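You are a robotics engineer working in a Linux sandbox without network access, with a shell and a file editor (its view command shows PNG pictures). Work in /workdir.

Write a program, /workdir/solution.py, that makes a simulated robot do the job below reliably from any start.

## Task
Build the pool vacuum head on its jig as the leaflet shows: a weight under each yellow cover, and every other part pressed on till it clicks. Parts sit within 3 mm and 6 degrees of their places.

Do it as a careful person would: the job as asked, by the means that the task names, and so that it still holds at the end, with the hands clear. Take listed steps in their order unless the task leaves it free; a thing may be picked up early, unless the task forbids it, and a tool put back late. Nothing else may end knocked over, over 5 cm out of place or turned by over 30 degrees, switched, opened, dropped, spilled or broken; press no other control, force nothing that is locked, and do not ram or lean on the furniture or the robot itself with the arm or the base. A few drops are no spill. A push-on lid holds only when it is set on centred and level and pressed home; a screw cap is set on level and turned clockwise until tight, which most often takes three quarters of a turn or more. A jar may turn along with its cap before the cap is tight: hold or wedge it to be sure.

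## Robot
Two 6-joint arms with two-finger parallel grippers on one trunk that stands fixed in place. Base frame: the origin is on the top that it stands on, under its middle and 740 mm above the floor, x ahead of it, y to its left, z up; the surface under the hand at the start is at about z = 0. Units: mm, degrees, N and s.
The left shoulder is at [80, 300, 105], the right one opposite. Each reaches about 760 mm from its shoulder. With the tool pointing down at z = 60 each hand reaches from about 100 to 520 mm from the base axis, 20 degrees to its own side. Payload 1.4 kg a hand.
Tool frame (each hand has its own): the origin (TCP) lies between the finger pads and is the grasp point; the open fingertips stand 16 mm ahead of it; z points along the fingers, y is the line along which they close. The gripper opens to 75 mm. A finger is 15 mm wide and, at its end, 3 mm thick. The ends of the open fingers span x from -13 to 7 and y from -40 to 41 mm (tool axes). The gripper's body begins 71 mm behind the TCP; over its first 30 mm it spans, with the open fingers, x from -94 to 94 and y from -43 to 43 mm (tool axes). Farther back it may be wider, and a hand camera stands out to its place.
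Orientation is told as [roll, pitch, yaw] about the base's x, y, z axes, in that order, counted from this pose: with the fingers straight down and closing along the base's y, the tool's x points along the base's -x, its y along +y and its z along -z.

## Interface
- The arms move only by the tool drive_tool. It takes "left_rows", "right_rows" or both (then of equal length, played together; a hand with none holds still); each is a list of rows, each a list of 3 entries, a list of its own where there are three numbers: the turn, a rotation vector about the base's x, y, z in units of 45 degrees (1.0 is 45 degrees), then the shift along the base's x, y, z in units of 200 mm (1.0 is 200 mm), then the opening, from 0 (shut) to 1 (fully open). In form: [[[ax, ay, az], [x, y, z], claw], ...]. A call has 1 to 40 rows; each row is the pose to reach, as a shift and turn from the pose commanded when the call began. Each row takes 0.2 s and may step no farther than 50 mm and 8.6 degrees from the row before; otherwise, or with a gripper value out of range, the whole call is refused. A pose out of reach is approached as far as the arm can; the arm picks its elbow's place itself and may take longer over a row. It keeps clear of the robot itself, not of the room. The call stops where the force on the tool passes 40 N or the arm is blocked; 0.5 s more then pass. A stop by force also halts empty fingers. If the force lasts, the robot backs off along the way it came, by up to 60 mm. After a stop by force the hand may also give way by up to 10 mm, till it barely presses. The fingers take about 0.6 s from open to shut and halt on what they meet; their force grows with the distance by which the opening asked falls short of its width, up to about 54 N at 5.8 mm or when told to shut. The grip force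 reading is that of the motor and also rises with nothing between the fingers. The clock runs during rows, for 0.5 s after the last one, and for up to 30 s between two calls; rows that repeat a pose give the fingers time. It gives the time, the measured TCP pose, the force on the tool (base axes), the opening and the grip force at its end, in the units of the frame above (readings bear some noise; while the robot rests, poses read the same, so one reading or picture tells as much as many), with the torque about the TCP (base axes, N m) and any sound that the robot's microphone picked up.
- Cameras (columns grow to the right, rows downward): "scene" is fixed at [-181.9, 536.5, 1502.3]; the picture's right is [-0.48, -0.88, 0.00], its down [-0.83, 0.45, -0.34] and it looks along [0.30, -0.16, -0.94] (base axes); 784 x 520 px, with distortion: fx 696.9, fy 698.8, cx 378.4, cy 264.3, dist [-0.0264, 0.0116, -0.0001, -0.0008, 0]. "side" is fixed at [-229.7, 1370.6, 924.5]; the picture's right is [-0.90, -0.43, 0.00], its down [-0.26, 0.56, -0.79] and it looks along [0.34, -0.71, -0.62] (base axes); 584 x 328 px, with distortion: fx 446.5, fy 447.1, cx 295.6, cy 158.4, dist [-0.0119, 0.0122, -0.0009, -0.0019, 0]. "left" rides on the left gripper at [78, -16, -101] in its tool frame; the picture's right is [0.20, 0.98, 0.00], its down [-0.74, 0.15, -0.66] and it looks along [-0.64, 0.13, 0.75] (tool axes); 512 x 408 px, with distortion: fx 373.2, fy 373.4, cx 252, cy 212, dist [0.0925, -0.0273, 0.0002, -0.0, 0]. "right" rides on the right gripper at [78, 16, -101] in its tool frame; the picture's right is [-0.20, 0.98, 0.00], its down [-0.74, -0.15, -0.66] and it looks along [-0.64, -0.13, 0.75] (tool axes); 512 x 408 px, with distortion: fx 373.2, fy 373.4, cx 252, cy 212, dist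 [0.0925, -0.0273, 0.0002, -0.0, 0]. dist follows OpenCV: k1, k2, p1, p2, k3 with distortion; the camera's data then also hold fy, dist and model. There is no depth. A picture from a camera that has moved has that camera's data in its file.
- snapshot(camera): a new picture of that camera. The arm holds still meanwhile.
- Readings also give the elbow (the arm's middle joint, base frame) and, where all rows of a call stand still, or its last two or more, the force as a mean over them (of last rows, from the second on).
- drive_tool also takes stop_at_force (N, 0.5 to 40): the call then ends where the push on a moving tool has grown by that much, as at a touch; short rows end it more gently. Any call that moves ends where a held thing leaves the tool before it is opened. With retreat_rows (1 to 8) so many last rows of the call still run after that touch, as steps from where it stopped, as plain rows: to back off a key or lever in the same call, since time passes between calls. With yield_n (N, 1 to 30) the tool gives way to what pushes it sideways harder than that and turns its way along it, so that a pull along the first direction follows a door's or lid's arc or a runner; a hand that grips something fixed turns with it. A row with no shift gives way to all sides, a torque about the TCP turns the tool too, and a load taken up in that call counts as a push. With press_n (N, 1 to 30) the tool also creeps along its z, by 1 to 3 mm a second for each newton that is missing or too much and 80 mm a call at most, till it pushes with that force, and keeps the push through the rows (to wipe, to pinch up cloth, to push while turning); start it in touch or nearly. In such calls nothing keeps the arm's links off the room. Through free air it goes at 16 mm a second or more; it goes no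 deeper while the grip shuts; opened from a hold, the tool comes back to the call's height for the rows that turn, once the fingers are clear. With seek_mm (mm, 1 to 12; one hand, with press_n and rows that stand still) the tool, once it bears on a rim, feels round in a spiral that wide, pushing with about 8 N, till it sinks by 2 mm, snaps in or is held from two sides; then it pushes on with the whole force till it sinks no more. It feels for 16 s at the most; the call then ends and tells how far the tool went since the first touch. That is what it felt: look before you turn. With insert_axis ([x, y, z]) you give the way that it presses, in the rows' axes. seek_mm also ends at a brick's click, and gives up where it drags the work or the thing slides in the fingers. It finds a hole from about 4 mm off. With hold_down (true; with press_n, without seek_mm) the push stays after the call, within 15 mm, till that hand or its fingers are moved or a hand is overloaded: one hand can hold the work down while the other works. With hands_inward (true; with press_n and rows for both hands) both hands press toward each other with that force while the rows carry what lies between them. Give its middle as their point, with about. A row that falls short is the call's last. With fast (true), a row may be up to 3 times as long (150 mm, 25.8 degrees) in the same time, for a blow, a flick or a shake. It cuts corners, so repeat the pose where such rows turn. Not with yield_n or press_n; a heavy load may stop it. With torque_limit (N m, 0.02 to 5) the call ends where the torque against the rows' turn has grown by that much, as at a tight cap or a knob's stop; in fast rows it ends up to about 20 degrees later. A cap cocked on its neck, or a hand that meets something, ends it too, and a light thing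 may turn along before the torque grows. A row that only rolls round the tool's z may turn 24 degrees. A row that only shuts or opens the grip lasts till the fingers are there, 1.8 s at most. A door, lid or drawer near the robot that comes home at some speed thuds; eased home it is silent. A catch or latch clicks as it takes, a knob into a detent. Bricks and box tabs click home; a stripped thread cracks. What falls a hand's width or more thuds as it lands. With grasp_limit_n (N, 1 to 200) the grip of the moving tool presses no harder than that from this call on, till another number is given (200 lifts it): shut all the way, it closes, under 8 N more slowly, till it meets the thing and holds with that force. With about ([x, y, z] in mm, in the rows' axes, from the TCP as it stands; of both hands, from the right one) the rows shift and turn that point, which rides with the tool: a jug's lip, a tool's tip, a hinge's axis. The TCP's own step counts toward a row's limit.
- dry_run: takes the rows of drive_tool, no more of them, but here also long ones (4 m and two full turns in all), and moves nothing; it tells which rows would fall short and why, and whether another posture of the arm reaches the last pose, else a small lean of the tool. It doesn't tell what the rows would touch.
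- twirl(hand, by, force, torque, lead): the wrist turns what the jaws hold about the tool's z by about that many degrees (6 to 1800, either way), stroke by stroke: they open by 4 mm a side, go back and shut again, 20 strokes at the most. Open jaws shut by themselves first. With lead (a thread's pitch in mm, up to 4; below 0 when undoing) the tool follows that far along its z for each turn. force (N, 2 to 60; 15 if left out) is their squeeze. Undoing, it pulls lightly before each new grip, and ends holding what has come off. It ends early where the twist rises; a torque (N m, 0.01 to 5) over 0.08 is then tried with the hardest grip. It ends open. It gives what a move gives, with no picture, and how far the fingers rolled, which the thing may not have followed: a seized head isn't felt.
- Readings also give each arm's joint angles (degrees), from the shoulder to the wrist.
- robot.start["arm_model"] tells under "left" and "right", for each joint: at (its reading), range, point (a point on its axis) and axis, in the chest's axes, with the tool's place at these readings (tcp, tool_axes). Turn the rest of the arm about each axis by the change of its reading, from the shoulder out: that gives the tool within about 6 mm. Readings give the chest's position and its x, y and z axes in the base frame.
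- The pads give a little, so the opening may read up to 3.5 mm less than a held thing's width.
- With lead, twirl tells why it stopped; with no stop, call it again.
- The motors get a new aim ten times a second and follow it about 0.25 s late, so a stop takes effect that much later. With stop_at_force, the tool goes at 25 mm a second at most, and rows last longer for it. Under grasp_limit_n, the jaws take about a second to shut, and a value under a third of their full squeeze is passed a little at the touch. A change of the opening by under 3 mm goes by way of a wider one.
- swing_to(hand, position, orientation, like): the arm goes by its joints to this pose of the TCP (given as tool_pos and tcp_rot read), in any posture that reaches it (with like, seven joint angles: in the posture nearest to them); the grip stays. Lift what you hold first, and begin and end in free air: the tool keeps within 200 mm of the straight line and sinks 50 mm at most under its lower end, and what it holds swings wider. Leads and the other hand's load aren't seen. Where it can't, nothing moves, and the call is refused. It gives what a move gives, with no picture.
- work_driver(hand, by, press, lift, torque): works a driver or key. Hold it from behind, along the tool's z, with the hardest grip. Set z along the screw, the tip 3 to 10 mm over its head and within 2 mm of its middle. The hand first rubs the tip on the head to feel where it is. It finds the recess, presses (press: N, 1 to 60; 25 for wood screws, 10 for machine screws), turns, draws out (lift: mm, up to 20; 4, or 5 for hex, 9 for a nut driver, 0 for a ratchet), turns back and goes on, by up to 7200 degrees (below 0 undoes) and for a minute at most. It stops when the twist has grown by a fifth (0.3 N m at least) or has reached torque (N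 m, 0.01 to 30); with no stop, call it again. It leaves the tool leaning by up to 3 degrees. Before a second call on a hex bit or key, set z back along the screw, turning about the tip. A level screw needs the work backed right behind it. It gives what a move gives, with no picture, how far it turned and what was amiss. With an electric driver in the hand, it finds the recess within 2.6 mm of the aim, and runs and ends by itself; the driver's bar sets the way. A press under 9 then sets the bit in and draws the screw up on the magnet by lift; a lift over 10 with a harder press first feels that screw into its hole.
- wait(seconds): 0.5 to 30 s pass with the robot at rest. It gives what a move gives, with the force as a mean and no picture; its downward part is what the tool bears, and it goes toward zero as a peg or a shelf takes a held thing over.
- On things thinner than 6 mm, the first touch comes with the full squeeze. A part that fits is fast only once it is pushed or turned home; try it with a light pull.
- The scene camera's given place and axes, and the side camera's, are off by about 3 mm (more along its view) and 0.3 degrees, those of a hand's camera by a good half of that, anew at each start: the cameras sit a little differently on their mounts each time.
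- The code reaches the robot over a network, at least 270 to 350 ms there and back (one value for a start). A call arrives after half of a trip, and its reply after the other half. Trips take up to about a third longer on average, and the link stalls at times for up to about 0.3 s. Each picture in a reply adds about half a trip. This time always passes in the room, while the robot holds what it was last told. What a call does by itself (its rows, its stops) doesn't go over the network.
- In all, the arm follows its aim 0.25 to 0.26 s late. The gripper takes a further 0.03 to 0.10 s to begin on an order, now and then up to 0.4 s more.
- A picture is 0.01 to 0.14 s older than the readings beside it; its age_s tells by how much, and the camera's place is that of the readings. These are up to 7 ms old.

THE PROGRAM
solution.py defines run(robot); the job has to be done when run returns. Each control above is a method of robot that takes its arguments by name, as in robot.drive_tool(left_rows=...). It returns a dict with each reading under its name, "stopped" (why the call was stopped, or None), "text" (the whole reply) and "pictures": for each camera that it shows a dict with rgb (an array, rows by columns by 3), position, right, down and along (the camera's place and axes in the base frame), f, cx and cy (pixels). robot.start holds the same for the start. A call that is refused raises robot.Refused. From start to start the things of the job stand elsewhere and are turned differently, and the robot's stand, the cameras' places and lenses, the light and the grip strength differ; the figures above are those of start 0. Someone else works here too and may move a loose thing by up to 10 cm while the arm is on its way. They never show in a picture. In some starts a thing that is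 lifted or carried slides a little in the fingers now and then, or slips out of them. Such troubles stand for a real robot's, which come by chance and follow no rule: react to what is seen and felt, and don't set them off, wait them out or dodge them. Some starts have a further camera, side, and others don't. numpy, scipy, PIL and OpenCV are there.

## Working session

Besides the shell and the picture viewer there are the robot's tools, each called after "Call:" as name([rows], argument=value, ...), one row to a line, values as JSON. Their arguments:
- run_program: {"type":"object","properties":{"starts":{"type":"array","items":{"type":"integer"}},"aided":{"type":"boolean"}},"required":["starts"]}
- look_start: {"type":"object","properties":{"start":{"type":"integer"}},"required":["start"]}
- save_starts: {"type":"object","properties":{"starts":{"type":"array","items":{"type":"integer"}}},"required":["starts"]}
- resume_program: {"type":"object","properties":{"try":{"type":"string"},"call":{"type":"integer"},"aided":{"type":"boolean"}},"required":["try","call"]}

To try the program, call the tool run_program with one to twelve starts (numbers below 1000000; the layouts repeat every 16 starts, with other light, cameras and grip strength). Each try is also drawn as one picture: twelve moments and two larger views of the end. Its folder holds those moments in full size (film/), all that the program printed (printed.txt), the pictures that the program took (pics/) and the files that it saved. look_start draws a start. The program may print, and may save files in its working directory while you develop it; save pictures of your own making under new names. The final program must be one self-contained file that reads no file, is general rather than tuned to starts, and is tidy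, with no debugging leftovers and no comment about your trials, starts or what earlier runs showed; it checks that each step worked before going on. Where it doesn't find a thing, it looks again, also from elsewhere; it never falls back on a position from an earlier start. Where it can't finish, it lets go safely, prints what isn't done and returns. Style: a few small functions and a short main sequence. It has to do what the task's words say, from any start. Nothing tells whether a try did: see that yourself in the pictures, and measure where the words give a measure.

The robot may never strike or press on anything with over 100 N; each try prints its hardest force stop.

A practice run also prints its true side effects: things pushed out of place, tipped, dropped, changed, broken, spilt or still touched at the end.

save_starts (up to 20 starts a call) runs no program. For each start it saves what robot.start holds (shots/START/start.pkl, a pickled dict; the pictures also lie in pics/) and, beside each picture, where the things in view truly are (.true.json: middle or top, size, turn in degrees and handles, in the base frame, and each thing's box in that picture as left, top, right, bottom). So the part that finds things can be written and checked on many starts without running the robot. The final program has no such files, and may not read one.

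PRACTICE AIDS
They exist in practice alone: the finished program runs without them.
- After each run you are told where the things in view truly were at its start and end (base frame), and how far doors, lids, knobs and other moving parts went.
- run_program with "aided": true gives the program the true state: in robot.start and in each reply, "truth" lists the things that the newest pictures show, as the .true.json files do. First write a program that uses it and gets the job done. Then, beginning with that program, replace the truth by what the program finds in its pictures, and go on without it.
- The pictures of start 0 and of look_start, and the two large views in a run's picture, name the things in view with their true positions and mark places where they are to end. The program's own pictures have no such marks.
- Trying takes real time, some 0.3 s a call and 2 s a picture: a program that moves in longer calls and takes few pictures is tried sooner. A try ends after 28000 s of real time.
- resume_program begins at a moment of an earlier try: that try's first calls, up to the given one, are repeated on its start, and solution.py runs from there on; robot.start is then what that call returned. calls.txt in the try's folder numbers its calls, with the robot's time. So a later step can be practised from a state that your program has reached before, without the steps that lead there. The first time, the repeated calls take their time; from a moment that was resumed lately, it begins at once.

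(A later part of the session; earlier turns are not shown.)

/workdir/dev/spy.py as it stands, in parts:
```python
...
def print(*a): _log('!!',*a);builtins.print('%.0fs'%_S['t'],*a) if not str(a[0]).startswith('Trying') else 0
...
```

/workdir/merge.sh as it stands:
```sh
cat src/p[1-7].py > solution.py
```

Call:
run_program(starts=[209,213,214,216])

```text
start 209: the program ran to its end; ended at 6266 s after 2657 calls; force stops 0; side effects: none; picture: runs/044_start209/film.png
truly, at the start (base frame, mm): steel weight middle [345.0, 104.0, 7.0], turned -78.0 degrees; steel weight middle [444.0, 87.0, 7.0], turned 134.0 degrees; steel weight middle [593.0, -37.0, 7.0], turned -98.0 degrees; steel weight middle [207.0, 47.0, 7.0], turned 53.0 degrees; vacuum wheel middle [625.0, 711.0, 18.0], turned 72.0 degrees; vacuum wheel middle [360.0, 683.0, 27.0], turned 105.0 degrees; vacuum wheel middle [490.0, 818.0, 18.0], turned -71.0 degrees; vacuum wheel middle [372.0, 584.0, 18.0], turned 158.0 degrees; vacuum wheel middle [213.0, 610.0, 18.0], turned -125.0 degrees; vacuum wheel middle [641.0, 647.0, 18.0], turned -1.0 degrees; vacuum wheel middle [391.0, 826.0, 18.0], turned 148.0 degrees; vacuum wheel middle [478.0, 477.0, 18.0], turned -104.0 degrees; weight cover middle [364.0, -46.0, 9.0], turned -28.0 degrees; weight cover middle [470.0, 190.0, 9.0], turned -93.0 degrees; weight cover middle [469.0, 317.0, 9.0], turned 167.0 degrees; weight cover middle [451.0, -43.0, 9.0], turned -91.0 degrees
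truly, at the end (base frame, mm): steel weight middle [315.0, 275.0, 32.0], turned -91.0 degrees; steel weight middle [314.0, 424.0, 32.0], turned -90.0 degrees; steel weight middle [315.0, 486.0, 32.0], turned -91.0 degrees; steel weight middle [315.0, 214.0, 32.0], turned 90.0 degrees; vacuum wheel middle [505.0, 947.0, 14.0], turned 167.0 degrees; vacuum wheel middle [373.0, 494.0, 34.0], turned 90.0 degrees; vacuum wheel middle [257.0, 300.0, 34.0], turned -90.0 degrees; vacuum wheel middle [373.0, 299.0, 34.0], turned 90.0 degrees; vacuum wheel middle [373.0, 204.0, 34.0], turned 90.0 degrees; vacuum wheel middle [257.0, 400.0, 34.0], turned 90.0 degrees; vacuum wheel middle [257.0, 205.0, 34.0], turned 90.0 degrees; vacuum wheel middle [373.0, 399.0, 34.0], turned -90.0 degrees; weight cover middle [315.0, 424.0, 34.0], turned -90.0 degrees; weight cover middle [315.0, 276.0, 34.0], turned -90.0 degrees; weight cover middle [315.0, 214.0, 34.0], turned 90.0 degrees; weight cover middle [315.0, 486.0, 34.0], turned -90.0 degrees
6266s Not fitted: 1 x wheel, 1 x hose cuff, 1 x handle.

start 213: the program ran to its end; ended at 1503 s after 941 calls; force stops 0; side effects: none; picture: runs/044_start213/film.png
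truly, at the start (base frame, mm): steel weight middle [166.0, 191.0, 7.0], turned 172.0 degrees; steel weight middle [119.0, 2.0, 7.0], turned 174.0 degrees; steel weight middle [614.0, 46.0, 7.0], turned -151.0 degrees; steel weight middle [490.0, 15.0, 7.0], turned -73.0 degrees; vacuum wheel middle [310.0, 569.0, 18.0], turned -165.0 degrees; vacuum wheel middle [486.0, 826.0, 18.0], turned -47.0 degrees; vacuum wheel middle [368.0, 802.0, 18.0], turned -58.0 degrees; vacuum wheel middle [111.0, 625.0, 18.0], turned -17.0 degrees; vacuum wheel middle [206.0, 605.0, 18.0], turned 63.0 degrees; vacuum wheel middle [205.0, 781.0, 18.0], turned -101.0 degrees; vacuum wheel middle [554.0, 627.0, 18.0], turned 104.0 degrees; vacuum wheel middle [394.0, 572.0, 18.0], turned -140.0 degrees; weight cover middle [478.0, 285.0, 9.0], turned -97.0 degrees; weight cover middle [368.0, 71.0, 9.0], turned -145.0 degrees; weight cover middle [267.0, 73.0, 9.0], turned -66.0 degrees; weight cover middle [533.0, -67.0, 9.0], turned -8.0 degrees
truly, at the end (base frame, mm): steel weight middle [315.0, 214.0, 32.0], turned -90.0 degrees; steel weight middle [315.0, 276.0, 32.0], turned -91.0 degrees; vacuum wheel middle [374.0, 400.0, 34.0], turned 90.0 degrees; vacuum wheel middle [258.0, 400.0, 34.0], turned -90.0 degrees; vacuum wheel middle [258.0, 205.0, 34.0], turned -90.0 degrees; vacuum wheel middle [374.0, 205.0, 34.0], turned -90.0 degrees; vacuum wheel middle [374.0, 300.0, 34.0], turned -89.0 degrees; vacuum wheel middle [258.0, 495.0, 34.0], turned 90.0 degrees; vacuum wheel middle [374.0, 495.0, 34.0], turned 90.0 degrees; vacuum wheel middle [258.0, 300.0, 34.0], turned 90.0 degrees; weight cover middle [316.0, 424.0, 34.0], turned -90.0 degrees; weight cover middle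 [316.0, 276.0, 34.0], turned -90.0 degrees; weight cover middle [316.0, 214.0, 34.0], turned -90.0 degrees; weight cover middle [316.0, 486.0, 34.0], turned 90.0 degrees; hose cuff middle [302.0, 350.0, 60.0], turned 142.0 degrees; pole handle middle [372.0, 350.0, 92.0], turned -90.0 degrees
1503s The vacuum head is built.

start 214: the program ran to its end; ended at 1300 s after 816 calls; force stops 0; side effects: none; picture: runs/044_start214/film.png
truly, at the start (base frame, mm): steel weight middle [150.0, 94.0, 7.0], turned 144.0 degrees; steel weight middle [276.0, 62.0, 7.0], turned -69.0 degrees; steel weight middle [557.0, -9.0, 7.0], turned 38.0 degrees; steel weight middle [401.0, 138.0, 7.0], turned -29.0 degrees; vacuum wheel middle [168.0, 569.0, 18.0], turned -34.0 degrees; vacuum wheel middle [602.0, 750.0, 18.0], turned 148.0 degrees; vacuum wheel middle [345.0, 776.0, 28.0], turned -40.0 degrees; vacuum wheel middle [123.0, 664.0, 18.0], turned -88.0 degrees; vacuum wheel middle [210.0, 663.0, 18.0], turned 87.0 degrees; vacuum wheel middle [414.0, 612.0, 18.0], turned -94.0 degrees; vacuum wheel middle [582.0, 664.0, 18.0], turned -48.0 degrees; vacuum wheel middle [227.0, 855.0, 18.0], turned -169.0 degrees; weight cover middle [466.0, 348.0, 9.0], turned -69.0 degrees; weight cover middle [461.0, 241.0, 9.0], turned 21.0 degrees; weight cover middle [480.0, 60.0, 9.0], turned 175.0 degrees; weight cover middle [566.0, 106.0, 9.0], turned 106.0 degrees
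truly, at the end (base frame, mm): steel weight middle [315.0, 474.0, 32.0], turned -90.0 degrees; steel weight middle [315.0, 263.0, 32.0], turned -90.0 degrees; steel weight middle [316.0, 536.0, 32.0], turned 90.0 degrees; steel weight middle [315.0, 326.0, 32.0], turned -90.0 degrees; vacuum wheel middle [373.0, 255.0, 34.0], turned -90.0 degrees; vacuum wheel middle [257.0, 545.0, 34.0], turned 90.0 degrees; vacuum wheel middle [257.0, 255.0, 34.0], turned -90.0 degrees; vacuum wheel middle [373.0, 350.0, 34.0], turned -90.0 degrees; vacuum wheel middle [373.0, 450.0, 34.0], turned -90.0 degrees; vacuum wheel middle [373.0, 545.0, 34.0], turned -90.0 degrees; vacuum wheel middle [257.0, 450.0, 34.0], turned -90.0 degrees; vacuum wheel middle [257.0, 350.0, 34.0], turned 90.0 degrees; weight cover middle [315.0, 326.0, 34.0], turned -90.0 degrees; weight cover middle [315.0, 264.0, 34.0], turned 90.0 degrees; weight cover middle [315.0, 474.0, 34.0], turned 90.0 degrees; weight cover middle [315.0, 536.0, 34.0], turned 90.0 degrees
1300s The vacuum head is built.

start 216: the program ran to its end; ended at 1318 s after 812 calls; force stops 0; side effects: none; picture: runs/044_start216/film.png
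truly, at the start (base frame, mm): steel weight middle [378.0, -99.0, 7.0], turned 47.0 degrees; steel weight middle [129.0, -35.0, 7.0], turned -172.0 degrees; steel weight middle [188.0, 34.0, 7.0], turned 92.0 degrees; steel weight middle [470.0, -97.0, 7.0], turned 13.0 degrees; vacuum wheel middle [325.0, 800.0, 18.0], turned 140.0 degrees; vacuum wheel middle [585.0, 598.0, 18.0], turned 42.0 degrees; vacuum wheel middle [425.0, 805.0, 18.0], turned 119.0 degrees; vacuum wheel middle [214.0, 812.0, 18.0], turned -72.0 degrees; vacuum wheel middle [167.0, 730.0, 18.0], turned -142.0 degrees; vacuum wheel middle [252.0, 668.0, 27.0], turned 0.0 degrees; vacuum wheel middle [45.0, 614.0, 18.0], turned 66.0 degrees; vacuum wheel middle [522.0, 704.0, 18.0], turned -165.0 degrees; weight cover middle [422.0, 296.0, 9.0], turned 94.0 degrees; weight cover middle [410.0, 110.0, 9.0], turned -112.0 degrees; weight cover middle [446.0, 24.0, 9.0], turned 180.0 degrees; weight cover middle [288.0, -52.0, 9.0], turned -24.0 degrees
truly, at the end (base frame, mm): steel weight middle [265.0, 425.0, 32.0], turned 90.0 degrees; steel weight middle [265.0, 215.0, 32.0], turned -90.0 degrees; steel weight middle [265.0, 277.0, 32.0], turned 90.0 degrees; steel weight middle [266.0, 486.0, 32.0], turned 90.0 degrees; vacuum wheel middle [323.0, 495.0, 34.0], turned 91.0 degrees; vacuum wheel middle [207.0, 495.0, 34.0], turned 90.0 degrees; vacuum wheel middle [208.0, 300.0, 34.0], turned 90.0 degrees; vacuum wheel middle [208.0, 205.0, 34.0], turned -89.0 degrees; vacuum wheel middle [323.0, 400.0, 34.0], turned 90.0 degrees; vacuum wheel middle [324.0, 300.0, 34.0], turned -90.0 degrees; vacuum wheel middle [324.0, 205.0, 34.0], turned -90.0 degrees; vacuum wheel middle [207.0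, 400.0, 34.0], turned -89.0 degrees; weight cover middle [265.0, 424.0, 34.0], turned 90.0 degrees; weight cover middle [266.0, 276.0, 34.0], turned -90.0 degrees; weight cover middle [265.0, 486.0, 34.0], turned -90.0 degrees; weight cover middle [266.0, 214.0, 34.0], turned 90.0 degrees
1318s The vacuum head is built.
```

```bash
cd /workdir; sh merge.sh; for d in runs/044*; do echo $d; grep "^!!\|DRAW\|lifted\|Traceback\|Error\|  call" $d/out.txt | cut -c1-170 | uniq -c; done
```

```text
runs/044_start209
      1    lifted inward -2.3 -4.3
      1 !! Trying again: the fingers missed the wheel.
      1   call 668 {'stopped': 'stopped in row 4 (left hand): the held thing left the tool; the commanded pose is now the measured one'} F [-9.4, -9.6, -2.5] at [557.6, 704.4, 12
      1 !! Trying again: the wheel slipped out.
      1 DRAW wheel [634. 898.  13.] [0.4  0.88 0.27]
      1    DRAWN lags
      1 !! Trying again: no way to take a wheel to its seat.
      1 DRAW wheel [614. 908.  13.] [0.14 0.87 0.47]
      1    DRAWN lags
      1 !! Trying again: no way to take a wheel to its seat.
      1 DRAW wheel [597. 913.  13.] [-0.06  0.88  0.48]
      1    DRAWN lags
      1 !! Trying again: no way to take a wheel to its seat.
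      1 DRAW wheel [570. 922.  13.] [-0.06  0.88  0.47]
      1    DRAWN lags
      1 !! Trying again: no way to take a wheel to its seat.
      1 !! Trying again: the wheel is not where it was seen.
      1 DRAW wheel [693. 705.  11.] [0.01 0.86 0.5 ]
      1    DRAWN lags 0.2 -2.6 -1.1 2.8 -1.2 -3.4
      1 !! Trying again: no way to take a wheel to its seat.
      1 DRAW wheel [685. 709.  10.] [-0.08  0.88  0.47]
      1    DRAWN lags -1.2 -1.5 2.6 -3.8 -4.7
      1 !! Trying again: no way to take a wheel to its seat.
      1 DRAW wheel [650. 698.  12.] [0.07 0.86 0.5 ]
      1    DRAWN lags -2.0 -0.4 9.5 7.0 -2.6
      1 !! Trying again: no way to take a wheel to its seat.
      1    lifted inward 0.7 -0.4
     30 !! Trying again: no wheel found.
      1 !! Not fitted: 1 x wheel, 1 x hose cuff, 1 x handle.
runs/044_start213
      1   call 139 {'stopped': 'stopped in row 22 (left hand): the held thing left the tool; the commanded pose is now the measured one'} F [-0.2, -2.7, -2.0] at [147.2, 493.8, 5
      1 !! Trying again: the weight slipped out.
      1 !! Trying again: the cover cannot be placed as it is held.
      1    lifted inward -3.0 -2.1
      1   call 697 {'left hand out of reach, approached as far as the arm can': 'row 2 (row 2: joint 4 at its end (1 is at the shoulder); short by 9.0 mm and 4.0 degrees)'} F [3.
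      1 !! Trying again: the arm falls short.
      2 !! Trying again: the handle cannot be placed as it is held.
      1 !! The vacuum head is built.
runs/044_start214
      1    lifted inward -2.1 -1.8
      1 !! The vacuum head is built.
runs/044_start216
      1 !! The vacuum head is built.
```

```bash
cd /workdir; sh merge.sh; md5sum solution.py; diff -r src src_bak10 && echo "src = what run 044 ran"; python -c "import solution; print('imports', callable(solution.run))"; grep -n "open(\|pickle\|/workdir\|truth" solution.py; tail -qn1 runs/044*/out.txt; grep -v "^  #" runs/044_start209/out.txt | grep -n -B9 -A4 "fingers missed\|wheel slipped" | cut -c1-230; grep -A14 "DRAW wheel .650" runs/044_start209/out.txt | grep -v "^  #" | cut -c1-170; for d in runs/040*; do echo "$d: $(cut -c1-60 $d/printed.txt | sort | uniq -c | tr -s ' ' | tr '\n' '|')"; done
```

```text
9052fbb469b9c60c6d407a016cd7ecda  solution.py
src = what run 044 ran
imports True
real 17:48:17 20:32:09
real 17:48:13 18:29:35
real 17:48:18 18:24:36
real 17:48:15 18:25:36
70- picked wheel at [488. 817.  18.] like 0.73 cost 8 w 14 skew [0. 0. 0.] q [-56.  60.  50.  21.  64. -27.] stop None gap 12.7
71- pressed wheel True [-0.4 -0.8  0.2] lead [ 1.   1.1 -0.2] lags 0.1 0.1 -0.2 0.6 0.7 0.6 1.0 1.0 0.9 1.0 1.2 1.1 1.4 0.9 1.8 0.3 0.5 1.3 1.3 0.8 0.7*
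72-936s cpu 43 call 587 survey [0, 0, 0, 0, 0] seated 14
73- plan handle at [514. 615.  65.] like 0.74 cost 34 w 28 skew [0. 0. 0.] q [-35.  36.  63.  41.  89.  -1.] stop (array([290.,  36.,  68.]), array([0., 0., 1.]))
74-   inspected wheel [636. 644.  18.] q [-34.  20.  88.  23.  78. 110.]
75- plan wheel at [636. 644.  18.] like 0.82 cost 68 w 30 skew [  0.   0. -16.] q [-33.  64.  39.  30.  80.  -8.] stop (array([208., 617.,  19.]), array([0., 0., 1.]))
76-   inspected wheel [619. 708.  18.] q [-39.  25.  81.  25.  78. 110.]
77- plan wheel at [636. 644.  18.] like 0.82 cost 68 w 30 skew [  0.   0. -16.] q [-33.  64.  39.  30.  80.  -8.] stop (array([208., 617.,  19.]), array([0., 0., 1.]))
78- picked None gap 0.0
79:!! Trying again: the fingers missed the wheel.
80-   found whe [699 717  15] 0.88;
81-1056s cpu 111 call 621 survey [0, 0, 0, 0, 0] seated 14
82- plan handle at [514. 615.  65.] like 0.74 cost 34 w 28 skew [0. 0. 0.] q [-35.  36.  63.  41.  89.  -1.] stop (array([290.,  36.,  68.]), array([0., 0., 1.]))
83-   inspected wheel [698. 718.  13.] q [-42.  48.  46.  39.  63. 105.]
84- plan handle at [514. 615.  65.] like 0.74 cost 34 w 28 skew [0. 0. 0.] q [-35.  36.  63.  41.  89.  -1.] stop (array([290.,  36.,  68.]), array([0., 0., 1.]))
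85- picked handle at [514. 616.  67.] like 0.74 cost 34 w 28 skew [0. 0. 0.] q [-35.  36.  63.  42.  89.  -1.] stop (array([290.,  36.,  68.]), array([0., 0., 1.])) gap 28.2
86- put down lags 0.2 0.2 -0.5 0.3 0.9 0.1 0.4 0.8 0.7 1.8 2.8 1.8 1.4
87-   inspected handle [291.  32.  67.] q [  45.    5.   83.   83.   89. -111.]
88-1175s cpu 166 call 656 survey [0, 0, 0, 0, 0] seated 14
89- plan wheel at [619. 708.  18.] like 0.73 cost 46 w 30 skew [ 0. -0.  0.] q [-40.  63.  48.  15.  81.  17.] stop (array([208., 617.,  19.]), array([0., 0., 1.]))
90- picked wheel at [621. 709.  16.] like 0.73 cost 46 w 30 skew [ 0. -0.  0.] q [-40.  65.  44.  18.  80.  17.] stop (array([208., 617.,  19.]), array([0., 0., 1.])) gap 26.8
91-  call 668 {'stopped': 'stopped in row 4 (left hand): the held thing left the tool; the commanded pose is now the measured one'} F [-9.4, -9.6, -2.5] at [557.6, 704.4, 120.5]
92- put down lags
93:!! Trying again: the wheel slipped out.
94-   found whe [694 705  15] 0.97; whe [650 890  15] 0.93;
95-1222s cpu 181 call 672 survey [0, 0, 0, 0, 0] seated 14
96- plan wheel at [694. 705.  15.] like 0.97 cost inf w 14 skew [0. 0. 0.] q [-44.  85.  17. 127.  49. 120.] stop None
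97-   inspected wheel [694. 705.  12.] q [-42.  46.  51.  37.  63. 105.]
DRAW wheel [650. 698.  12.] [0.07 0.86 0.5 ]
   DRAWN lags -2.0 -0.4 9.5 7.0 -2.6
!! Trying again: no way to take a wheel to its seat.
   found whe [615 699  19] 0.96;
1862s cpu 594 call 770 survey [0, 0, 1, 0, 0] seated 14
 plan wheel at [615. 699.  19.] like 0.96 cost 39 w 38 skew [-0.  0.  0.] q [-36.  61.  48.  19.  80. -39.] stop (array([208., 617.,  19.]), array([0., 0., 1.]))
   inspected wheel [616. 696.  16.] q [-42.  44.  74.  14.  75. 107.]
 plan wheel at [616. 696.  16.] like 0.96 cost 40 w 38 skew [0. 0. 0.] q [-37.  64.  44.  22.  75. -43.] stop (array([208., 617.,  19.]), array([0., 0., 1.]))
   lifted inward 0.7 -0.4
 picked wheel at [617. 699.  17.] like 0.96 cost 40 w 38 skew [0. 0. 0.] q [-37.  65.  43.  23.  74. -43.] stop (array([208., 617.,  19.]), array([0., 0., 1.])) gap 35.9
 put down lags -2.6 -1.7 0.2 0.5 0.7 1.5 1.5 0.9 2.1 1.3 0.6
runs/040_start208:  1 The vacuum head is built.|
runs/040_start209:  1 Not fitted: 1 x wheel, 1 x hose cuff, 1 x handle.| 30 Trying again: no way to take a wheel to its seat.| 1 Trying again: stopped in row 4 (left hand): the held thing l|
runs/040_start212:  1 The vacuum head is built.| 1 Trying again: no free way.| 1 Trying again: the weight cannot be taken as it lies.|
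runs/040_start213:  1 Not fitted: 1 x weight, 4 x cover, 8 x wheel, 1 x hose cuff,| 29 Trying again: no way to take a weight to its seat.| 1 Trying again: the weight is not where it was seen.|
runs/040_start214:  1 Not fitted: 2 x cover, 8 x wheel, 1 x hose cuff, 1 x handle.| 3 Trying again: stopped in row 1 (left hand): the force on the| 1 Trying again: stopped in row 2 (left hand): the force on the| 24 Trying again: the cover is still in the hand.| 1 Trying again: the cover slipped out.|
runs/040_start215:  1 The vacuum head is built.| 1 Trying again: the fingers missed the wheel.| 1 Trying again: the wheel does not go home.| 1 Trying again: the wheel does not sit in its seat.|
runs/040_start216:  1 Not fitted: 2 x weight, 4 x cover, 8 x wheel, 1 x hose cuff,| 13 Trying again: no way to take a weight to its seat.| 9 Trying again: the weight cannot be taken as it lies.| 8 Trying again: the weight is not where it was seen.|
runs/040_start217:  1 The vacuum head is built.| 1 Trying again: the handle does not go home.| 1 Trying again: the wheel cannot be taken as it lies.|
runs/040_start218:  1 The vacuum head is built.| 1 Trying again: the weight does not sit in its seat.| 1 Trying again: the wheel is not where it was seen.|
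runs/040_start219:  1 The vacuum head is built.| 1 Trying again: the handle is not where it was seen.|
runs/040_start220:  1 The vacuum head is built.| 1 Trying again: the weight cannot be placed as it is held.| 1 Trying again: the weight does not sit in its seat.| 1 Trying again: the wheel is not where it was seen.|
runs/040_start223:  1 The vacuum head is built.|
```

View /workdir/runs/044_start214/film.png

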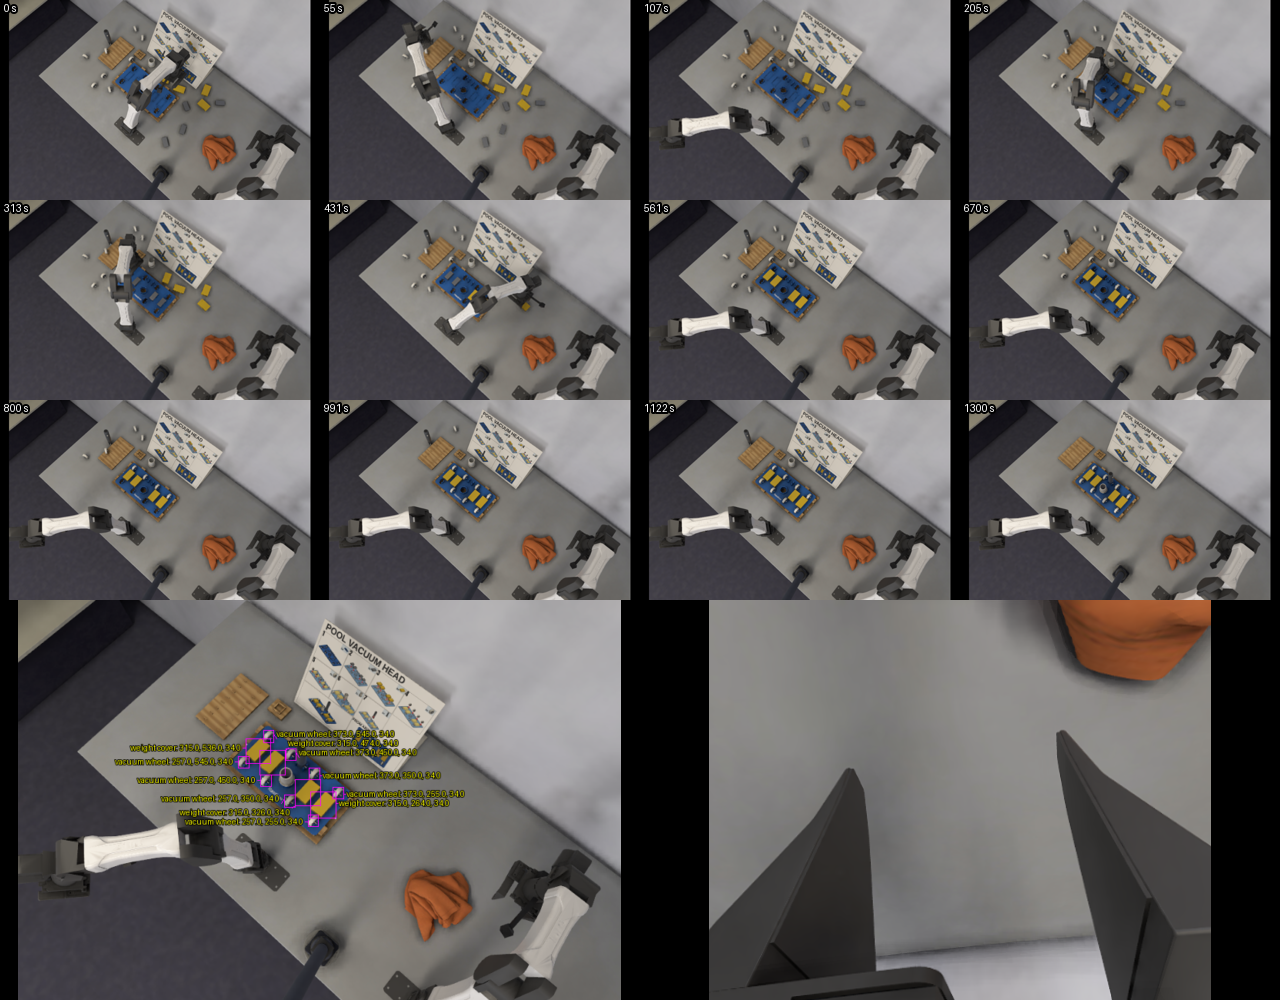

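View /workdir/runs/044_start216/film.png

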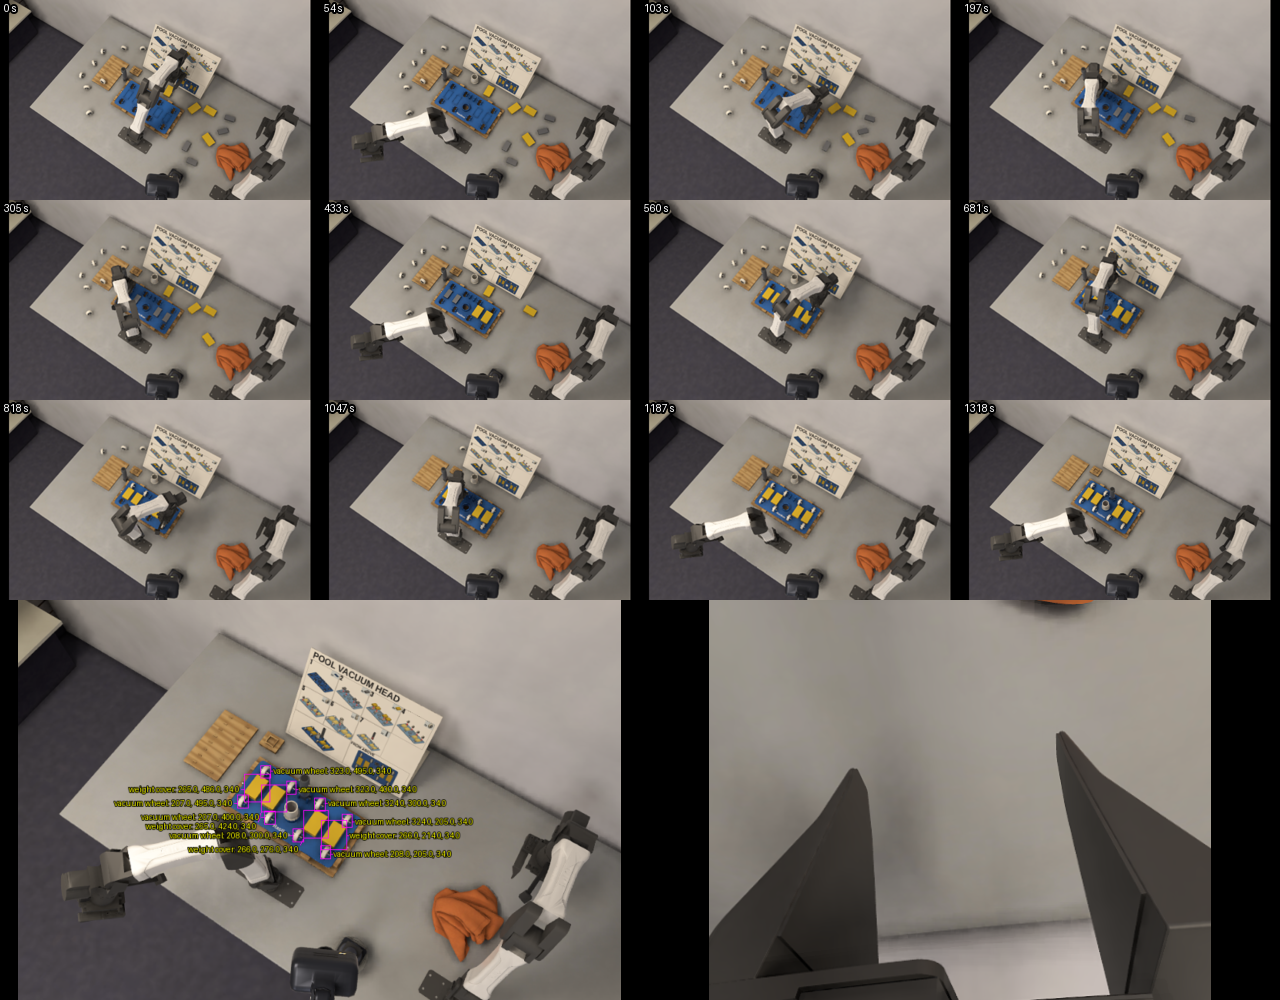

